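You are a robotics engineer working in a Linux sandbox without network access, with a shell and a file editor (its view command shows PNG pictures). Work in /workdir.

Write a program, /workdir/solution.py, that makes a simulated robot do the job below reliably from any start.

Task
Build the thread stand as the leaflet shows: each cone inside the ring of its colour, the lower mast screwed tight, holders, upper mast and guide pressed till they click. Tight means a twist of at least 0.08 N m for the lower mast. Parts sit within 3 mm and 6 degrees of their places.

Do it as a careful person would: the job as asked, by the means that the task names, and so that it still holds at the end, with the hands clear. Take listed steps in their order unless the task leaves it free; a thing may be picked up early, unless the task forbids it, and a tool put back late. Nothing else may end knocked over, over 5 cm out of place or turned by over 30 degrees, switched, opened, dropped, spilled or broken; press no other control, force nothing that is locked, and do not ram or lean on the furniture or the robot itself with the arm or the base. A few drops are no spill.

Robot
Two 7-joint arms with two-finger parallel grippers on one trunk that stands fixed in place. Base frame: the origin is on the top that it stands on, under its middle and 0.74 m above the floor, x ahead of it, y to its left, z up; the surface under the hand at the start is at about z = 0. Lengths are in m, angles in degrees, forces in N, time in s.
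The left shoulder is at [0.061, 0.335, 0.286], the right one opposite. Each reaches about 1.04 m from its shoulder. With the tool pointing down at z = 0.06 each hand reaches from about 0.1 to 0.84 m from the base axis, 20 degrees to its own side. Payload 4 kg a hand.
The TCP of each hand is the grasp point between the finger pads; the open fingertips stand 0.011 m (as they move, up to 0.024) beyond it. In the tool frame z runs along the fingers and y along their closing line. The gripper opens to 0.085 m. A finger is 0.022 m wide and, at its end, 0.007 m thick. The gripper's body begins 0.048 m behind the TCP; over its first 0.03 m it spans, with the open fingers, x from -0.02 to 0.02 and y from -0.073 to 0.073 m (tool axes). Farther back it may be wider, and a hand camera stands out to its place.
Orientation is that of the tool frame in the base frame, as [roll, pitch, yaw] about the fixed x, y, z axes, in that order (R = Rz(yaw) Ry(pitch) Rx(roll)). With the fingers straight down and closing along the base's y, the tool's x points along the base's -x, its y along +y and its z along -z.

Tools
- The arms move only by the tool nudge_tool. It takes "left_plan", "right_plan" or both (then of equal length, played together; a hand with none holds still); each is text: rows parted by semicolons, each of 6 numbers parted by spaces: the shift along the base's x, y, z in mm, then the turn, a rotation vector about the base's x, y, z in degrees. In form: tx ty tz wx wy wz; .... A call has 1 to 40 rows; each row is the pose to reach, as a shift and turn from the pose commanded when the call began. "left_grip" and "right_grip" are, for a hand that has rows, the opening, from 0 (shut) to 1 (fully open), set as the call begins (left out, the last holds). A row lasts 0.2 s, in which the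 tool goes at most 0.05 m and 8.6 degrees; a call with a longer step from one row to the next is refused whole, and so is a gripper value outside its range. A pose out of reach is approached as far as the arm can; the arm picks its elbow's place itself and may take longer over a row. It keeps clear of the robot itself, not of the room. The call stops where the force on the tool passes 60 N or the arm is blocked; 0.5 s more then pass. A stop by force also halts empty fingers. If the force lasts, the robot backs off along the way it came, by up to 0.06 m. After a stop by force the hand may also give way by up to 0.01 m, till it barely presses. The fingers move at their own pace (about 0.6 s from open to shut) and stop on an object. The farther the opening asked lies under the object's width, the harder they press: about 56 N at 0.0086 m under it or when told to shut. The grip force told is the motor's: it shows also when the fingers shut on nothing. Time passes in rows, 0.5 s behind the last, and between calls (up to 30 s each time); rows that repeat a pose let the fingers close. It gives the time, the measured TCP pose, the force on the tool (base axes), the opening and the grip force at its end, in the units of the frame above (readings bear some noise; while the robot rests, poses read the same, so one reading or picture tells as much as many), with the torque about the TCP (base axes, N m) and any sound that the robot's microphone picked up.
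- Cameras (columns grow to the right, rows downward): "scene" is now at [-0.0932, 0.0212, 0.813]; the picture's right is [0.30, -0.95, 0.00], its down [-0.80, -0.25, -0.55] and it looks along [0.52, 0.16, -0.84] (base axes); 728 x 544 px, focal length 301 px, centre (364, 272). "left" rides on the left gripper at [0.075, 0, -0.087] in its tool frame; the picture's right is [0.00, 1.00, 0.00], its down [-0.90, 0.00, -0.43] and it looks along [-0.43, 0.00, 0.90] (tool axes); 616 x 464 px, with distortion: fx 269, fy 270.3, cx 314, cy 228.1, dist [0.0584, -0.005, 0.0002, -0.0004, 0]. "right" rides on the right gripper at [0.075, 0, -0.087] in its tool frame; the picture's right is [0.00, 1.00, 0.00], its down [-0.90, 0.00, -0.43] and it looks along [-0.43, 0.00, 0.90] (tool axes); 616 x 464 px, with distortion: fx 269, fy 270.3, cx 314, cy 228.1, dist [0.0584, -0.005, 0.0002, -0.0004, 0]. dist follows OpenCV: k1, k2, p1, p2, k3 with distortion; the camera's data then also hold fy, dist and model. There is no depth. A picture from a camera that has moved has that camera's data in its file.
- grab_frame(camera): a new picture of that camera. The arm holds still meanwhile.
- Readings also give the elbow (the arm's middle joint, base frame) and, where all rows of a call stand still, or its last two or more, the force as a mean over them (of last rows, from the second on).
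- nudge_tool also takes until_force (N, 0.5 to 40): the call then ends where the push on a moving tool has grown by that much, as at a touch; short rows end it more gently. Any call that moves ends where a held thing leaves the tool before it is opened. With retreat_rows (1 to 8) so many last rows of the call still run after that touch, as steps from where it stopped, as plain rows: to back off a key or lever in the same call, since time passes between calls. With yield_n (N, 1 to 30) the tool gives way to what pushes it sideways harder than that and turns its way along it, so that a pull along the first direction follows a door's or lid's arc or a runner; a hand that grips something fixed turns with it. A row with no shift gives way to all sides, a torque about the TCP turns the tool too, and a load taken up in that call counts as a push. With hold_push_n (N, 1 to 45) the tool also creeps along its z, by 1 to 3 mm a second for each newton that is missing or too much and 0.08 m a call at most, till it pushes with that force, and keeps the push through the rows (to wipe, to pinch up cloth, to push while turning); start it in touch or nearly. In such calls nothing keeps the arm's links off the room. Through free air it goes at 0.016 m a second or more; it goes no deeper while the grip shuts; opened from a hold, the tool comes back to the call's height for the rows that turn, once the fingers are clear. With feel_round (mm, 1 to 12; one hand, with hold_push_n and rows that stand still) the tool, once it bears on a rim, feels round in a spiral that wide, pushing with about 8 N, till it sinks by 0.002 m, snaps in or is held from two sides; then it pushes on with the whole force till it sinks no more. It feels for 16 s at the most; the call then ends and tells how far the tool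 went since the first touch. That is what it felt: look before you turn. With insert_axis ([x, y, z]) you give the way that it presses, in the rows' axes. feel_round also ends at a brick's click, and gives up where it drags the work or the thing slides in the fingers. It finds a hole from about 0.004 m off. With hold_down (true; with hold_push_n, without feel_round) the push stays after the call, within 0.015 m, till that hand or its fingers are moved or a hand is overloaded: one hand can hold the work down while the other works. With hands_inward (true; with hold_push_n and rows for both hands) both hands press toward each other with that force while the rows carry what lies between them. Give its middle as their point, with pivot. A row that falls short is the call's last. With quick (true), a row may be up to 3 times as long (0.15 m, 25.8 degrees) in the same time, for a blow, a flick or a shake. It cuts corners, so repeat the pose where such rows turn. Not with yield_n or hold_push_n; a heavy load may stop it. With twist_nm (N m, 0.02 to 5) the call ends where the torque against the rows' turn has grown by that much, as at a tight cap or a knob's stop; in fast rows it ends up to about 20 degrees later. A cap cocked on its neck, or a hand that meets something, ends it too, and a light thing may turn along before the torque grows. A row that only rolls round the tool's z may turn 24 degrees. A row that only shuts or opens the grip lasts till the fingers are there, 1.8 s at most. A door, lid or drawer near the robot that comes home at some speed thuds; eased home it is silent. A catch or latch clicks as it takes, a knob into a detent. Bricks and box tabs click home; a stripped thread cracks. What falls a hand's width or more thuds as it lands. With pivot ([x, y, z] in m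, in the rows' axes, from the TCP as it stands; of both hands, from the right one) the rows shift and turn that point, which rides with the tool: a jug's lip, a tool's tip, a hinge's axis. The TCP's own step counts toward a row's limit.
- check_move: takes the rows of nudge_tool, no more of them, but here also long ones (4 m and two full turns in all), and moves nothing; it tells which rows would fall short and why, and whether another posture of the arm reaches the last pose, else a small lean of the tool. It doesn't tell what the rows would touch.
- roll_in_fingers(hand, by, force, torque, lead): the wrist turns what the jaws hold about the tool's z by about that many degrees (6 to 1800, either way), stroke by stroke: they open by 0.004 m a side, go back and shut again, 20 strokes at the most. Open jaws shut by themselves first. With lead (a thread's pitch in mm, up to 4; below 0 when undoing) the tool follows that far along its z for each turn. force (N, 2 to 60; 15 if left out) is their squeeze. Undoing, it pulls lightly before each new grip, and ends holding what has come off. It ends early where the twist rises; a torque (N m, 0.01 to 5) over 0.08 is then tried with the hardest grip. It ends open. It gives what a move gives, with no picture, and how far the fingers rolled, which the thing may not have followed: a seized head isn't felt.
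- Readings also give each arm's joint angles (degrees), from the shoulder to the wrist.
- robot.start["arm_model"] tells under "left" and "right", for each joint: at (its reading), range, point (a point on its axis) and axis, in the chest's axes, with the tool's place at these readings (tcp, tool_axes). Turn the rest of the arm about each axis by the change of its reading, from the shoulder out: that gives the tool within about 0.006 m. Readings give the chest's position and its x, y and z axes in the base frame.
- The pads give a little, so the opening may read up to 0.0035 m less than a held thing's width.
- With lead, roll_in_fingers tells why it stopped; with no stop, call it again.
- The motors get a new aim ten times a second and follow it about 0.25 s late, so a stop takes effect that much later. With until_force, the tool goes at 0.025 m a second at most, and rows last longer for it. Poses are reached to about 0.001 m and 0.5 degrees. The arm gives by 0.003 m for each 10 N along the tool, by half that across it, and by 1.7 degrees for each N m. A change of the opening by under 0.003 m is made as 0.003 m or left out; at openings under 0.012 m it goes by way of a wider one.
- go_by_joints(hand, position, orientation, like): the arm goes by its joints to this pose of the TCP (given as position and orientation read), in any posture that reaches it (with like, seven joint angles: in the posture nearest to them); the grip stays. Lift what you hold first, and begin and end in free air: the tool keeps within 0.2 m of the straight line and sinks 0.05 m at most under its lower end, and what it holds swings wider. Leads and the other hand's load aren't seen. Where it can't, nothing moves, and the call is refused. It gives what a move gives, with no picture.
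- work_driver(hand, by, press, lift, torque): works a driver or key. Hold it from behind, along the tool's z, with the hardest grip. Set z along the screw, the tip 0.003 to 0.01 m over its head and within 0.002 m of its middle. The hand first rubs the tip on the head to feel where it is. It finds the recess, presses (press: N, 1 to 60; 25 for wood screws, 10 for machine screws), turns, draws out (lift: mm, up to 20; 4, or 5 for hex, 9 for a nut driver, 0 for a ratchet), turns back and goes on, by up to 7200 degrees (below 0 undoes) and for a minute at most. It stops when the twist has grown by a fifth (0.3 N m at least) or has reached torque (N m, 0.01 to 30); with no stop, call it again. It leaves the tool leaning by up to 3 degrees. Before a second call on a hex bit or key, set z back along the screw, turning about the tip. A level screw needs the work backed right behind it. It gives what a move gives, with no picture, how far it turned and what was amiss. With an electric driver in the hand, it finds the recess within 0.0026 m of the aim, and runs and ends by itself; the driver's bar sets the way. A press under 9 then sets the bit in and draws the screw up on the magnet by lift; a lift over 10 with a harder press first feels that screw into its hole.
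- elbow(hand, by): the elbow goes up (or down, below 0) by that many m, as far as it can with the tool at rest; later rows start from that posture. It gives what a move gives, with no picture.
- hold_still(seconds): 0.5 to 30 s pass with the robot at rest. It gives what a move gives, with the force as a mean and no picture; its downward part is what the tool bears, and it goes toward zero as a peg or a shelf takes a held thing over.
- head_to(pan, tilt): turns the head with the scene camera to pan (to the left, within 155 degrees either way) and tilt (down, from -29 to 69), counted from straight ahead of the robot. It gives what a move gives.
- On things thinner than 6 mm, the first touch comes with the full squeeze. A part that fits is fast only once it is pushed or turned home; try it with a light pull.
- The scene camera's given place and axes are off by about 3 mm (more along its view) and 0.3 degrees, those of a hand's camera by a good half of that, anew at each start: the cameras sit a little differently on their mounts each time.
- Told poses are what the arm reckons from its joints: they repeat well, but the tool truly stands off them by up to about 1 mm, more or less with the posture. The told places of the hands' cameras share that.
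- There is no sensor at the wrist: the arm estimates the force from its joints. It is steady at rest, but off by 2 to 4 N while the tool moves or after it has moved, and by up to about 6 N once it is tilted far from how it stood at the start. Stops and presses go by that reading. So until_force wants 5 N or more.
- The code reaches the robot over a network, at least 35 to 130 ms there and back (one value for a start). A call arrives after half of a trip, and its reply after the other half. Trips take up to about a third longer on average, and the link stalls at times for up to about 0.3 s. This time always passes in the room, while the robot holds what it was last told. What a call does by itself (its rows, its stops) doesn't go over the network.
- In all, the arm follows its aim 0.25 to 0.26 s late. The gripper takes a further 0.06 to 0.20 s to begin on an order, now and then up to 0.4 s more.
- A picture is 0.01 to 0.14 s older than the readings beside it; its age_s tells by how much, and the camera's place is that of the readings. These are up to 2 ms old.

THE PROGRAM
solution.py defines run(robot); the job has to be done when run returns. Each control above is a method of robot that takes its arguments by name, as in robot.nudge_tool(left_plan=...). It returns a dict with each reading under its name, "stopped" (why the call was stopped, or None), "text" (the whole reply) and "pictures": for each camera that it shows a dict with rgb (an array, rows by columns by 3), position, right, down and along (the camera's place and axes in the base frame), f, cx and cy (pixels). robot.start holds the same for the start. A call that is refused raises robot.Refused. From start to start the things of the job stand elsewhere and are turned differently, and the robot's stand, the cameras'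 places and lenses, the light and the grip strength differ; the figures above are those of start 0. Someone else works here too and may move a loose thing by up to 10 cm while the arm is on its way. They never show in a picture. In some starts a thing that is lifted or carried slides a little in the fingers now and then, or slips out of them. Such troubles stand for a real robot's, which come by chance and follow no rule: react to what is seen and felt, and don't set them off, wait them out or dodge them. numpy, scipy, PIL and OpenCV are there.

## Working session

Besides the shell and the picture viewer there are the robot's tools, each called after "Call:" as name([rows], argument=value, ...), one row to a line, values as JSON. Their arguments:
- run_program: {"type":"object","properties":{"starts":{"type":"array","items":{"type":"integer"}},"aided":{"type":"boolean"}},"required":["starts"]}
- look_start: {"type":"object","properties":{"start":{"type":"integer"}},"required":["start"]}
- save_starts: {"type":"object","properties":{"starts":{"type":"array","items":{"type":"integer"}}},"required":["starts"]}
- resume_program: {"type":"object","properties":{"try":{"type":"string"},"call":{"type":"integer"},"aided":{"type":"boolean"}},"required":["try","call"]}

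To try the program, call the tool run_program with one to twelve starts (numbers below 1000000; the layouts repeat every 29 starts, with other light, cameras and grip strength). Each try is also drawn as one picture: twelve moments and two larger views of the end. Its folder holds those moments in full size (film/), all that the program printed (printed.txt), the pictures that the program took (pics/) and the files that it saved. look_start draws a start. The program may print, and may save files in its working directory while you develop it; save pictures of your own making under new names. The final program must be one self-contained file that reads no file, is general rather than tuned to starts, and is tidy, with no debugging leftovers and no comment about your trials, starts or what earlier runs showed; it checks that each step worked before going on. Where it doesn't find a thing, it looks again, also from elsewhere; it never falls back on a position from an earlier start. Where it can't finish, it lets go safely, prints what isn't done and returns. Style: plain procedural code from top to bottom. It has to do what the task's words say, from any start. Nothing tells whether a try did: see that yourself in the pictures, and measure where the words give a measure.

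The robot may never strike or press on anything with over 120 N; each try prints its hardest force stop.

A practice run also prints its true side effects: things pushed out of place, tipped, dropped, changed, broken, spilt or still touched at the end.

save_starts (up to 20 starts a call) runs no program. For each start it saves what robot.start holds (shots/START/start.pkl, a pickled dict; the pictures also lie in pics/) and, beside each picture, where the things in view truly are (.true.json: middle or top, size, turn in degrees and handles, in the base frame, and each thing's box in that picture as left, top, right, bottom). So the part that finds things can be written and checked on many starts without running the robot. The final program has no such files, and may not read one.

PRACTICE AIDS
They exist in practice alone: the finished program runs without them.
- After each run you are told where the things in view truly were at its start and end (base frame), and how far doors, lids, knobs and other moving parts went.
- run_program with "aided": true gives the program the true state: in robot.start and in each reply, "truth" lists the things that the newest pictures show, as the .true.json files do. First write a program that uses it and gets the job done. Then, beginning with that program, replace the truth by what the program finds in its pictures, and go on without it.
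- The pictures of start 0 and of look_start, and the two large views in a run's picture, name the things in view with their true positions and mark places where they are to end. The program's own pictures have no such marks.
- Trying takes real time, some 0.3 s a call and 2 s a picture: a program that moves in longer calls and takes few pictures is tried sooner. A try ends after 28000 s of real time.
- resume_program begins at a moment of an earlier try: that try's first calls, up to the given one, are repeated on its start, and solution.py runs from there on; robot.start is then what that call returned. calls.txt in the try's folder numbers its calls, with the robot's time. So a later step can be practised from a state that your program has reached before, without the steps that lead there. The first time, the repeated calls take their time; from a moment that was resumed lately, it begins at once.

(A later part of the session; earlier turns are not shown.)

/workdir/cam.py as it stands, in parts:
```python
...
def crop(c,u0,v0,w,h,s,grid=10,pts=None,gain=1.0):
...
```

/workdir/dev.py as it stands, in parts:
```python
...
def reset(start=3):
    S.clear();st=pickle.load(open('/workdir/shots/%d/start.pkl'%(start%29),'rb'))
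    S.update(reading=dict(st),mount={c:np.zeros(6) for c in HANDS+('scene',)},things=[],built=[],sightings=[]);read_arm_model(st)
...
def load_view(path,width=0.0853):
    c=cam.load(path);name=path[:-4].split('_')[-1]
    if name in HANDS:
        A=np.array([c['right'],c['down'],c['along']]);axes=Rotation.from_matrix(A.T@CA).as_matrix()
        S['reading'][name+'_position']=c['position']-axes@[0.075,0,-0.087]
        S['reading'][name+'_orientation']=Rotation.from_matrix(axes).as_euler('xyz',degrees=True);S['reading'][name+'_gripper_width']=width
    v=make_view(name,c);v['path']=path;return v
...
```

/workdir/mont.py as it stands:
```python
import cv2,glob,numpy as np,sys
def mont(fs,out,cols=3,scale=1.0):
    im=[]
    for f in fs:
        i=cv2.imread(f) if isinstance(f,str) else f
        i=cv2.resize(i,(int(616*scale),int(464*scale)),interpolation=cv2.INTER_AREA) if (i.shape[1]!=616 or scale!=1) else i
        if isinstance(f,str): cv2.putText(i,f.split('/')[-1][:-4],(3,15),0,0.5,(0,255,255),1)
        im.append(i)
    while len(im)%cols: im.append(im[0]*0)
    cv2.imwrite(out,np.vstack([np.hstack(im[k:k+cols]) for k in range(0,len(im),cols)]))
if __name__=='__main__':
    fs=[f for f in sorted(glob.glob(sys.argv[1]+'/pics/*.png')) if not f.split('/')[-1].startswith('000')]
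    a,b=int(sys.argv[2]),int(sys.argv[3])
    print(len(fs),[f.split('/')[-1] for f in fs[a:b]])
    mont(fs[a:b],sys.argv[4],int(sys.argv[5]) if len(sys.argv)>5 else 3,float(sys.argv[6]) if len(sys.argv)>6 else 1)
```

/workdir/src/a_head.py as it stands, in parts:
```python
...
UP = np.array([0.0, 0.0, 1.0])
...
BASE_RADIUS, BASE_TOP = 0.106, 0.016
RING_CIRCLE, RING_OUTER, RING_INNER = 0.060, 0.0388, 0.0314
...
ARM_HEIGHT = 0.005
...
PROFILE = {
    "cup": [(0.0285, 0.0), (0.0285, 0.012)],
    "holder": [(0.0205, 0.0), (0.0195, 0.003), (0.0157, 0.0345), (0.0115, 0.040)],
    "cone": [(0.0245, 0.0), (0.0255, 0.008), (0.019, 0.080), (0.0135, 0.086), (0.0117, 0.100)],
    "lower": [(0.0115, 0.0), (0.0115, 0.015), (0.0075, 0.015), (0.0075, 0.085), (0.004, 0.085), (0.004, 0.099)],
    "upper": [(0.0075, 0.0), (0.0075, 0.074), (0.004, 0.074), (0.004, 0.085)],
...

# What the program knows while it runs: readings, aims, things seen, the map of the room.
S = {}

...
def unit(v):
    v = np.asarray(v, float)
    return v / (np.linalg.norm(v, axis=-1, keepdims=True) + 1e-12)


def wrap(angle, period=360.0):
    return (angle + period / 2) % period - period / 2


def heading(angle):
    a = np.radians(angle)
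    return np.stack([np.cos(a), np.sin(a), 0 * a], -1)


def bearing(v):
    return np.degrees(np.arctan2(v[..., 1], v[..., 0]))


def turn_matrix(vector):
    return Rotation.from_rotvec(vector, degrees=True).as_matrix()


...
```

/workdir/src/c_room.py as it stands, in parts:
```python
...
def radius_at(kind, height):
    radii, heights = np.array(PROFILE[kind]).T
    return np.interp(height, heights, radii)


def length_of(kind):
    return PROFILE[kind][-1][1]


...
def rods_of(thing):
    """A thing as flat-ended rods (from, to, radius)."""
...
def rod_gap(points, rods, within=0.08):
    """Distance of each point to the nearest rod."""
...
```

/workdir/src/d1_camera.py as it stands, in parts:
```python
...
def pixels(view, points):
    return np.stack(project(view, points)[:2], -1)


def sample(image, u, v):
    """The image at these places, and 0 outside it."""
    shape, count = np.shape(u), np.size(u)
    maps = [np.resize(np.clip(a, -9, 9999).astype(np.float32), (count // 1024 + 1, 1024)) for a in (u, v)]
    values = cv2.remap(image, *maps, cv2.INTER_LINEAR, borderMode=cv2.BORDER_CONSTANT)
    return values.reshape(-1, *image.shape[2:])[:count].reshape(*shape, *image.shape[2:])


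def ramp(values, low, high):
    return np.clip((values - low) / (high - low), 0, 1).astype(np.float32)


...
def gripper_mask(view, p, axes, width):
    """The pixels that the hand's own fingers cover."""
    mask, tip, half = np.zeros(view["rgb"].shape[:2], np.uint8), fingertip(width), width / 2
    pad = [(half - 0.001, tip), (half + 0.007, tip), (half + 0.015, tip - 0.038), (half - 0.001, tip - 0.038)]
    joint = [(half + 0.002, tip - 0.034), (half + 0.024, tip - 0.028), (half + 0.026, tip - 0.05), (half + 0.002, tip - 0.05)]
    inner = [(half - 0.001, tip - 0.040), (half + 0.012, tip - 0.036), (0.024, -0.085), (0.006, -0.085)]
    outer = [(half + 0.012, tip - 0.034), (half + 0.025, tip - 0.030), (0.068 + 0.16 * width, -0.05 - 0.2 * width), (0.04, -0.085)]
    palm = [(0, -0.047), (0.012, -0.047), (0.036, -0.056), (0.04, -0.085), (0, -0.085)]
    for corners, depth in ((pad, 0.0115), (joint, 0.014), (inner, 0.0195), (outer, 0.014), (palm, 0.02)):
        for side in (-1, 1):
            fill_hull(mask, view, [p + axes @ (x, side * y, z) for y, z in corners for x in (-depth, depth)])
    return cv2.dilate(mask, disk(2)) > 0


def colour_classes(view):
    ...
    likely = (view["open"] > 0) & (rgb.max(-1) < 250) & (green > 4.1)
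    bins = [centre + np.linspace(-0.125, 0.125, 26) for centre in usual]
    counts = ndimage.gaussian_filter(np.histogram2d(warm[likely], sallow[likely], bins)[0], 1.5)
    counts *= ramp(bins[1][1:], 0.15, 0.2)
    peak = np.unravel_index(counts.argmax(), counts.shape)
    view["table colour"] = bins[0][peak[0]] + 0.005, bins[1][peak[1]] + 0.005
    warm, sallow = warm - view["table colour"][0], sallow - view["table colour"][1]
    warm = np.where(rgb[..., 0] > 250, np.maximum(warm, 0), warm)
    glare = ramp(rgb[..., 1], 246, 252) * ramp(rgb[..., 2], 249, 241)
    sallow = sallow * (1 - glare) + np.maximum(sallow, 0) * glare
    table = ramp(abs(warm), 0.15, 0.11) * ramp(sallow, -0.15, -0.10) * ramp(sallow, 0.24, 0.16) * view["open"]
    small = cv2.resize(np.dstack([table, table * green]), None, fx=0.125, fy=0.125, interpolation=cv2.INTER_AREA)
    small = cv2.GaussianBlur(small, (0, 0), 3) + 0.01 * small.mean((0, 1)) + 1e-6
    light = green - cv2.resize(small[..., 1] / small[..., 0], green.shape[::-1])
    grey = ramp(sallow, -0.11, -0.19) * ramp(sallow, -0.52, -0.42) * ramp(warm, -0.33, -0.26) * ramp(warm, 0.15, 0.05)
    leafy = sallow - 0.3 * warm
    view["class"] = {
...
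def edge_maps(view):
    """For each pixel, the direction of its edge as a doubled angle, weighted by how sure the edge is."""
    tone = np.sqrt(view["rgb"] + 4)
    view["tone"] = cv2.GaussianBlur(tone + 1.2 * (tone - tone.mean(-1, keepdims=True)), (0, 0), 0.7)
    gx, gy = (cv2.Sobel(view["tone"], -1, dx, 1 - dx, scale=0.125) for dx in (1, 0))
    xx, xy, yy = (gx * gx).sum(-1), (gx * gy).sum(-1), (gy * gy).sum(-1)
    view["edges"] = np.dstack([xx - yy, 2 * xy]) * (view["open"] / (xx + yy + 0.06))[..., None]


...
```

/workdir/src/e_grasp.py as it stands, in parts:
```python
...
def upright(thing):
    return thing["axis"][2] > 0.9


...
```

View /workdir/tmp/c.png

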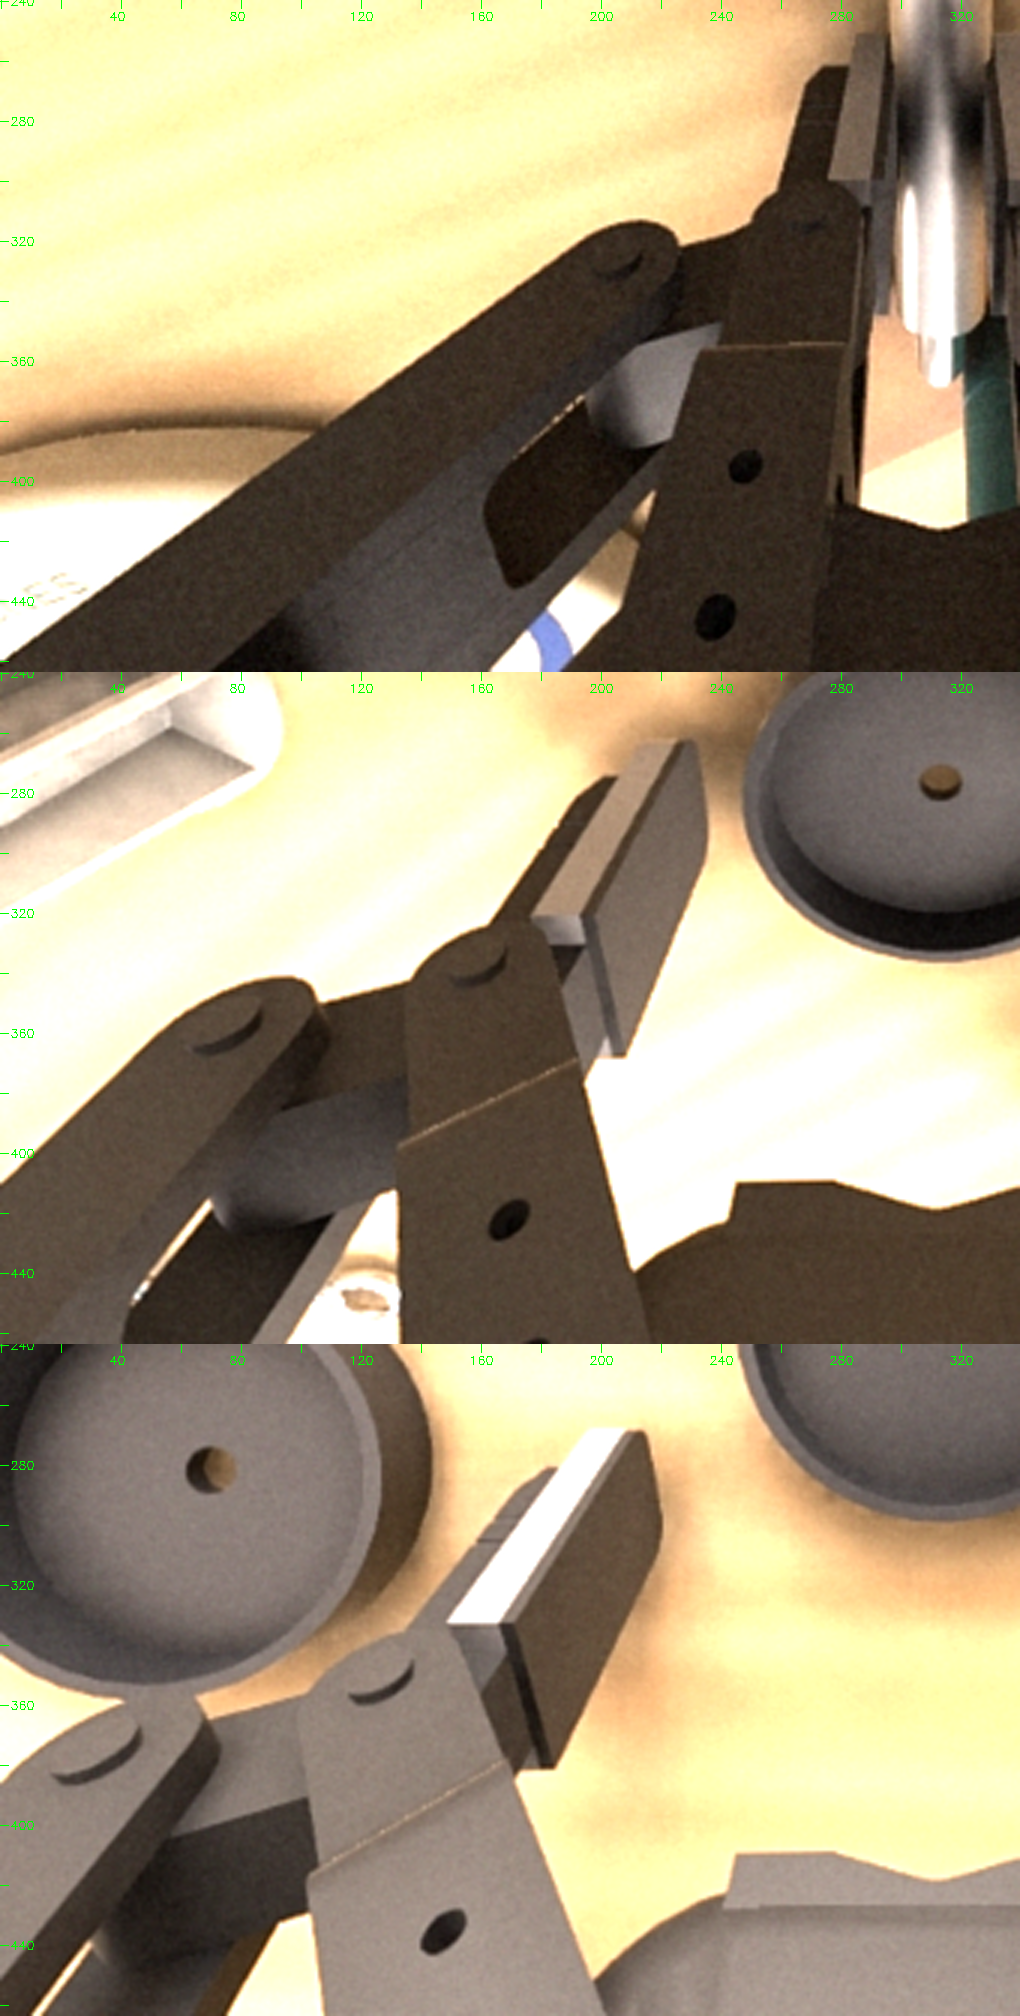

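```bash
cd /workdir && python3 - <<'EOF'
p='src/d1_camera.py';s=open(p).read()
a=s.index("    joint = [(half");b=s.index("        for side in (-1, 1):\n            fill_hull")
s=s[:a]+'''    inner = [(half + 0.001, tip - 0.038), (half + 0.015, tip - 0.035), (half + 0.018, tip - 0.044), (0.024, -0.085), (0.007, -0.085)]
    outer = [(half + 0.010, tip - 0.042), (half + 0.029, tip - 0.040), (0.064 + 0.16 * width, -0.061 - 0.2 * width), (0.03, -0.085)]
    palm = [(0, -0.048), (0.03, -0.048), (0.04, -0.085), (0, -0.085)]
    for corners, depth in ((pad, 0.0115), (inner, 0.017), (outer, 0.014), (palm, 0.012)):
'''+s[b:]
s=s.replace("ramp(rgb[..., 2], 249, 241)","ramp(rgb[..., 2], 234, 224)").replace("(xx + yy + 0.06)","(xx + yy + 0.12)")
open(p,'w').write(s)
p='src/a_head.py';s=open(p).read()
s=s.replace('''
# What the program knows''','''BORE = {"cup": [(0.0261, 0.012), (0.0261, 0.003), (0.0034, 0.003), (0.0034, 0.0)],
        "holder": [(0.0032, 0.040), (0.0032, 0.0)], "cone": [(0.0094, 0.100), (0.0215, 0.0)]}
BLOCK_SIZE = np.array([0.100, 0.040, 0.012])

# What the program knows''')
open(p,'w').write(s)
EOF
cat > src/d2_fit.py <<'EOF'


# ---------------------------------------------------------------- fitting the parts' shapes to pictures

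def axes_of(thing):
    """The thing's own axes as columns: x toward its yaw, z along its axis."""
    z = thing["axis"]
    x = heading(thing["yaw"]) if abs(z[2]) > 0.7 else np.cross(UP, z)
    x = unit(x - z * (x @ z))
    return np.column_stack([x, np.cross(z, x), z])


def shifted(thing, step):
    """The thing shifted by step[:3] and turned about its middle by the rotation vector step[3:]."""
    turn, arm = turn_matrix(step[3:]), thing["axis"] * length_of(thing["kind"]) / 2
    axes = turn @ axes_of(thing)
    return {**thing, "foot": thing["foot"] + step[:3] + arm - turn @ arm, "axis": axes[:, 2], "yaw": float(bearing(axes[:, 0]))}


def circle(radius, height, pitch, centre=(0.0, 0.0)):
    angles = np.linspace(0, 360, int(max(8, 6.28 * radius / pitch)), endpoint=False)
    return radius * heading(angles) + [*centre, height], heading(angles + 90)


def line(a, b, pitch):
    a, b = np.asarray(a, float), np.asarray(b, float)
    count = int(max(1, np.linalg.norm(b - a) / pitch))
    return a + (np.arange(count)[:, None] + 0.5) / count * (b - a), np.tile(unit(b - a), (count, 1))


def turned_edges(profile, eye, pitch):
    """The rims of a turned shape and its sides as they show from the eye."""
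    edges = [circle(radius, height, pitch) for radius, height in profile]
    for (r0, h0), (r1, h1) in zip(profile[:-1], profile[1:]):
        grazing = (r0 + (eye[2] - h0) * (r1 - r0) / (h1 - h0)) / (np.hypot(*eye[:2]) + 1e-9) if h1 > h0 else 1
        for side in (-1, 1) if abs(grazing) < 1 else ():
            out = heading(bearing(eye) + side * np.degrees(np.arccos(grazing)))
            edges.append(line(r0 * out + h0 * UP, r1 * out + h1 * UP, pitch))
    return edges


def within(kind, points):
    """Which of these points, in the part's own axes, lie in its material."""
    if kind == "block":
        return np.all(abs(points - BLOCK_SIZE * UP / 2) < BLOCK_SIZE / 2 - 0.0002, -1)
    radius, height = np.hypot(points[..., 0], points[..., 1]), points[..., 2]
    solid = (height > 0.0002) & (height < length_of(kind) - 0.0002) & (radius < radius_at(kind, height) - 0.0003)
    if kind in BORE:
        radii, heights = np.array(BORE[kind][::-1]).T
        solid &= radius > np.interp(height + 0.0002, heights, radii) + 0.0003
    if kind == "holder":
        solid &= (radius < 0.0077) | (height < 0.0025) | (radius * np.radians(abs(wrap(bearing(points), 60))) < 0.0007)
    return solid


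def own_edges(kind, eye, pitch):
    """Points on the edges of a part that show from the eye, and their directions, in the part's own axes."""
    if kind == "base":
        edges = [circle(radius, BASE_TOP, 2 * pitch, RING_CIRCLE * heading(120 * k)[:2])
                 for k in range(3) for radius in (RING_INNER, RING_OUTER)]
    elif kind == "block":
        corners = BLOCK_SIZE / 2 * [(1, 1, 0), (-1, 1, 0), (-1, -1, 0), (1, -1, 0)]
        edges = [line(corners[k - 1] + h * UP, corners[k] + h * UP, pitch) for k in range(4) for h in (0, BLOCK_SIZE[2])]
    elif kind == "holder":
        edges = [circle(0.0205, 0.001, pitch), circle(0.0032, 0.040, pitch / 2)]
        rib = PROFILE[kind][1:] + [(0.008, 0.040)]
        for angle in range(0, 360, 60):
            for side in (-1, 1):
                corners = [r * heading(angle) + 0.0009 * side * heading(angle + 90) + h * UP for r, h in rib]
                edges += [line(a, b, pitch) for a, b in zip(corners[:-1], corners[1:])]
            edges.append(line(*(0.008 * heading(angle + turn) + 0.040 * UP for turn in (12, 48)), pitch))
    else:
        edges = turned_edges(PROFILE[kind], eye, pitch) + [circle(r, h, pitch) for r, h in BORE.get(kind, [])[:3]]
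    for angle in range(0, 360, 120) if kind == "guide" else ():
        out = heading(angle)
        beside = 0.0015 * unit(np.cross(out, eye - 0.03 * out))
        edges += [line(0.014 * out + ARM_HEIGHT * UP + side * beside, 0.053 * out + ARM_HEIGHT * UP + side * beside, 2 * pitch)
                  for side in (-1, 1)]
        edges += [circle(radius, ARM_HEIGHT, 2 * pitch, RING_CIRCLE * out[:2]) for radius in (0.004, 0.0068)]
    points, directions = (np.vstack(column) for column in zip(*edges))
    if kind == "base":
        return points, directions
    reach = np.r_[0.0005:0.012:0.001, 0.012:0.1:0.003]
    hidden = within(kind, points[:, None] + reach[:, None] * unit(eye - points)[:, None]).any(1)
    return points[~hidden], directions[~hidden]


def outline(thing, view, others=()):
    """The thing's edges that the view can show: points, their pixels and the edges' normals in the picture."""
    axes = axes_of(thing)
    eye = (view["position"] - thing["foot"]) @ axes
    points, directions = own_edges(thing["kind"], eye, max(0.001, 1.6 * np.linalg.norm(eye) / view["f"]))
    points, directions = thing["foot"] + points @ axes.T, directions @ axes.T
    at = pixels(view, points)
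    along = unit(pixels(view, points + 0.0005 * directions) - at)
    normals = np.column_stack([-along[:, 1], along[:, 0]])
    shown = np.minimum(*(sample(view["open"], *(at + side * normals).T) for side in (-2, 2))) > 0.99
    rods = [rod for other in others for rod in rods_of(other)]
    if rods and shown.any():
        sight = points[shown, None] + np.r_[0.005:0.03:0.003, 0.03:0.2:0.005][:, None] * unit(view["position"] - points[shown])[:, None]
        shown[shown] = rod_gap(sight, rods, 0.002).min(1) > 0.0008
    return points[shown], at[shown], normals[shown]


def edge_response(view, at, normals):
    doubled = np.stack([normals[:, 0] ** 2 - normals[:, 1] ** 2, 2 * normals[:, 0] * normals[:, 1]], -1)
    return (sample(view["edges"], at[..., 0], at[..., 1]) * doubled).sum(-1)


def motion(thing, view, points, freedoms):
    """How these points of the thing move in the picture with each freedom: points by 2 by freedoms."""
    middle, at = thing["foot"] + thing["axis"] * length_of(thing["kind"]) / 2, pixels(view, points)
    return np.stack([(pixels(view, points + 0.02 * (f[:3] + np.cross(np.radians(f[3:]), points - middle))) - at) / 0.02
                     for f in freedoms], -1)


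def slide(thing, views, freedoms, steps, others=()):
    """The thing moved along its freedoms, by one of these steps, to where its edges match the views best."""
    total = np.zeros(len(steps))
    for view in views:
        points, at, normals = outline(thing, view, others)
        if len(points):
            keep = slice(None, None, len(points) // 250 + 1)
            moved = at[keep] + np.einsum("pif,sf->spi", motion(thing, view, points[keep], freedoms), steps)
            total += edge_response(view, moved, normals[keep]).sum(1)
    return shifted(thing, steps[total.argmax()] @ freedoms)


def edge_offsets(view, at, normals, span):
    """How far along each normal the nearest strong edge lies, and its weight."""
    t = np.arange(-span - 1, span + 1.01, 0.5)
    tone = sample(view["tone"], at[:, :1] + t * normals[:, :1], at[:, 1:] + t * normals[:, 1:])
    slope, t = np.linalg.norm(tone[:, 2:] - tone[:, :-2], axis=-1), t[1:-1]
    before, here, after = slope[:, :-2], slope[:, 1:-1], slope[:, 2:]
    worth = here * (here >= before) * (here > after) * np.exp(-(t[1:-1] / span) ** 2)
    rows, best = np.arange(len(at)), worth.argmax(1)
    before, here, after = before[rows, best], here[rows, best], after[rows, best]
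    offsets = t[1:-1][best] + 0.25 * (before - after) / np.minimum(before - 2 * here + after, -1e-6)
    found = worth[rows, best] > 0
    offsets = np.where(found, offsets, 0)
    return offsets, found * np.maximum(edge_response(view, at + offsets[:, None] * normals, normals), 0) ** 2


def refine(thing, views, freedoms, others=()):
    """Fits the thing to the edges near its outline. Each freedom is a step of about the likely error."""
    gone = np.zeros(len(freedoms))
    for span in (2.5, 2.0, 1.5, 1.5):
        normal, right = np.eye(len(freedoms)), -gone
        for view in views:
            points, at, normals = outline(thing, view, others)
            if len(points):
                offsets, weights = edge_offsets(view, at, normals, span)
                weights = 0.5 * weights / (1 + (offsets / (0.5 * span)) ** 2)
                rows = np.einsum("pif,pi->pf", motion(thing, view, points, freedoms), normals)
                normal, right = normal + rows.T @ (weights[:, None] * rows), right + rows.T @ (weights * offsets)
        step = np.linalg.solve(normal, right)
        thing, gone = shifted(thing, step @ freedoms), gone + step
    return thing


def edge_match(thing, view, others=()):
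    """How well the view bears the thing's edges out, from 0 to 1, and how many edge points it shows."""
    points, at, normals = outline(thing, view, others)
    if len(points) < 10:
        return 0.0, 0
    offsets, weights = edge_offsets(view, at, normals, 1.5)
    return float(np.mean(np.sqrt(weights) * (abs(offsets) < 1.3))), len(points)


def freedoms_of(*steps):
    """Freedoms from pairs of a direction and a size: metres of shift if under 0.1, else degrees of turn."""
    return np.array([np.r_[size * np.asarray(way), 0, 0, 0] if size < 0.1 else np.r_[0, 0, 0, size * np.asarray(way)]
                     for way, size in steps])


def lattice(*ranges):
    return np.stack(np.meshgrid(*ranges, indexing="ij"), -1).reshape(-1, len(ranges))


def fit_on_table(thing, views, others=(), reach=0.006, height=0.0001):
    """Fits a thing that rests on something level, from up to `reach` away."""
    kind, near = thing["kind"], np.linspace(-1, 1, 2 * int(reach / 0.0008) + 1)
    steps = [((1, 0, 0), reach), ((0, 1, 0), reach)]
    marked = kind in ("base", "block", "guide", "holder") or not upright(thing)
    if marked:
        steps.append((UP, 8 if kind in ("holder", "guide") else 5))
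    thing = slide(thing, views, freedoms_of(*steps), lattice(near, near, *[np.linspace(-1, 1, 7)] * marked), others)
    steps.append((UP, height))
    if not upright(thing):
        steps.append((unit(np.cross(UP, thing["axis"])), 0.1 + 1200 * height))
        steps += [(thing["axis"], 8)] * (kind == "holder")
    return refine(thing, views, freedoms_of(*steps), others)
EOF
python3 - <<'EOF'
p='/workdir/src/c_room.py';s=open(p).read()
s=s.replace('''def length_of(kind):
    return PROFILE[kind][-1][1]''','''def length_of(kind):
    return PROFILE[kind][-1][1] if kind in PROFILE else 0.0''')
open(p,'w').write(s)
EOF
cat >> dev.py <<'EOF'
def draw(v,things,box=None,s=4,others=(),gain=1.2):
    pts=[outline(t,v,others)[1] for t in things];pts=np.vstack(pts) if pts else np.zeros((0,2))
    if box is None:
        c=pixels(v,things[0]['foot']+things[0]['axis']*length_of(things[0]['kind'])/2);h=int(464/s)
        box=(int(np.clip(c[0]-h/2,0,616-h)),int(np.clip(c[1]-h/2,0,464-h)),h,h)
    im=cam.crop({'rgb':v['rgb']},*box,s,0,None,gain)
    for p in pts:
        x,y=int((p[0]-box[0]+.5)*s),int((p[1]-box[1]+.5)*s)
        if 0<=x<im.shape[1]-1 and 0<=y<im.shape[0]-1: im[y:y+2,x:x+2]=(0,255,0)
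    return im
def sheet(ims,out,cols):
    h=max(i.shape[0] for i in ims);w=max(i.shape[1] for i in ims)
    ims=[np.pad(i,((0,h-i.shape[0]),(0,w-i.shape[1]),(0,0))) for i in ims]
    while len(ims)%cols: ims.append(ims[0]*0)
    cv2.imwrite(out,np.vstack([np.hstack(ims[k:k+cols]) for k in range(0,len(ims),cols)]))
def T(kind,x,y,z=0,yaw=0,axis=UP,**k): return dict(kind=kind,foot=np.array([x,y,z],float),axis=unit(axis),yaw=yaw,**k)
EOF
cat > tmp/t.py <<'EOF'
exec(open('dev.py').read())
reset();out=[]
R='runs/012_start3/pics/%s.png'
for p,w,t in (('094_left',.073,T('cup',.319,.129)),('096_left',.073,T('cup',.319,.129)),('162_right',.049,T('holder',.235,.143,0,-155)),('164_right',.049,T('holder',.235,.143,0,-155)),
  ('223_right',.056,T('cone',.361,-.461)),('225_right',.056,T('cone',.361,-.461)),('293_right',.031,T('upper',.336,-.346,.012)),('295_right',.031,T('upper',.336,-.346,.012)),
  ('317_left',.041,T('guide',.343,.347,0,-20)),('319_left',.041,T('guide',.343,.347,0,-20)),('061_right',.031,T('lower',.249,.039)),('063_right',.031,T('lower',.249,.039)),
  ('036_left',.031,T('lower',.207,.015,.0115,0,[.87,.5,-.047])),('039_left',.031,T('lower',.207,.015,.0115,0,[.87,.5,-.047])),('293_right',.031,T('block',.332,-.318,0,-80)),('086_right',.031,T('base',.283,-.137,0,179))):
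    v=load_view(R%p,w);t0=time.time();f=fit_on_table(t,[v]);print(p,t['kind'],1000*f['foot'],round(f['yaw'],1),edge_match(f,v),round(time.time()-t0,2))
    out.append(draw(v,[f],s=2 if t['kind'] in('base','guide') else 3 if 1 else 4))
sheet(out,'tmp/m.jpg',4)
EOF
python3 tmp/t.py
```

```text
094_left cup [319.4559 128.588    0.1068] 0.0 (0.8607622128624567, 503) 0.02
096_left cup [319.1089 128.8956   0.2033] 0.0 (0.7285087323070363, 558) 0.02
162_right holder [234.9912 144.8858  -0.0022] -155.2 (0.7758311044018769, 448) 0.04
164_right holder [235.539  145.2177  -0.0328] -155.3 (0.6194668661049261, 505) 0.04
223_right cone [ 362.0038 -459.8699   -0.0418] 0.0 (0.8284528979052048, 388) 0.02
225_right cone [ 361.0946 -459.531    -0.0057] 0.0 (0.6514456436633518, 506) 0.02
293_right upper [ 336.4749 -345.844    11.9912] 0.0 (0.6915197021347769, 192) 0.01
295_right upper [ 336.4937 -346.0518   11.9755] 0.0 (0.700952008455511, 259) 0.01
317_left guide [343.4889 347.4481   0.0194] -19.7 (0.7297214948993188, 295) 0.02
319_left guide [343.5666 347.8888   0.0306] -19.5 (0.6948404219220132, 316) 0.03
061_right lower [249.6418  40.7432  -0.0033] 0.0 (0.6596933097344252, 265) 0.01
063_right lower [249.7823  40.4305  -0.0064] 0.0 (0.5960032882158496, 353) 0.01
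036_left lower [207.8341  15.3476  11.5046] 120.3 (0.5115487699357686, 301) 0.02
039_left lower [207.8486  15.5288  11.5354] 120.0 (0.5718470985496388, 346) 0.03
293_right block [ 332.866  -317.9179   -0.0124] -80.0 (0.5692527567229871, 251) 0.02
086_right base [ 284.4219 -137.6323   -0.1278] 178.8 (0.9089679861692673, 405) 0.02
```

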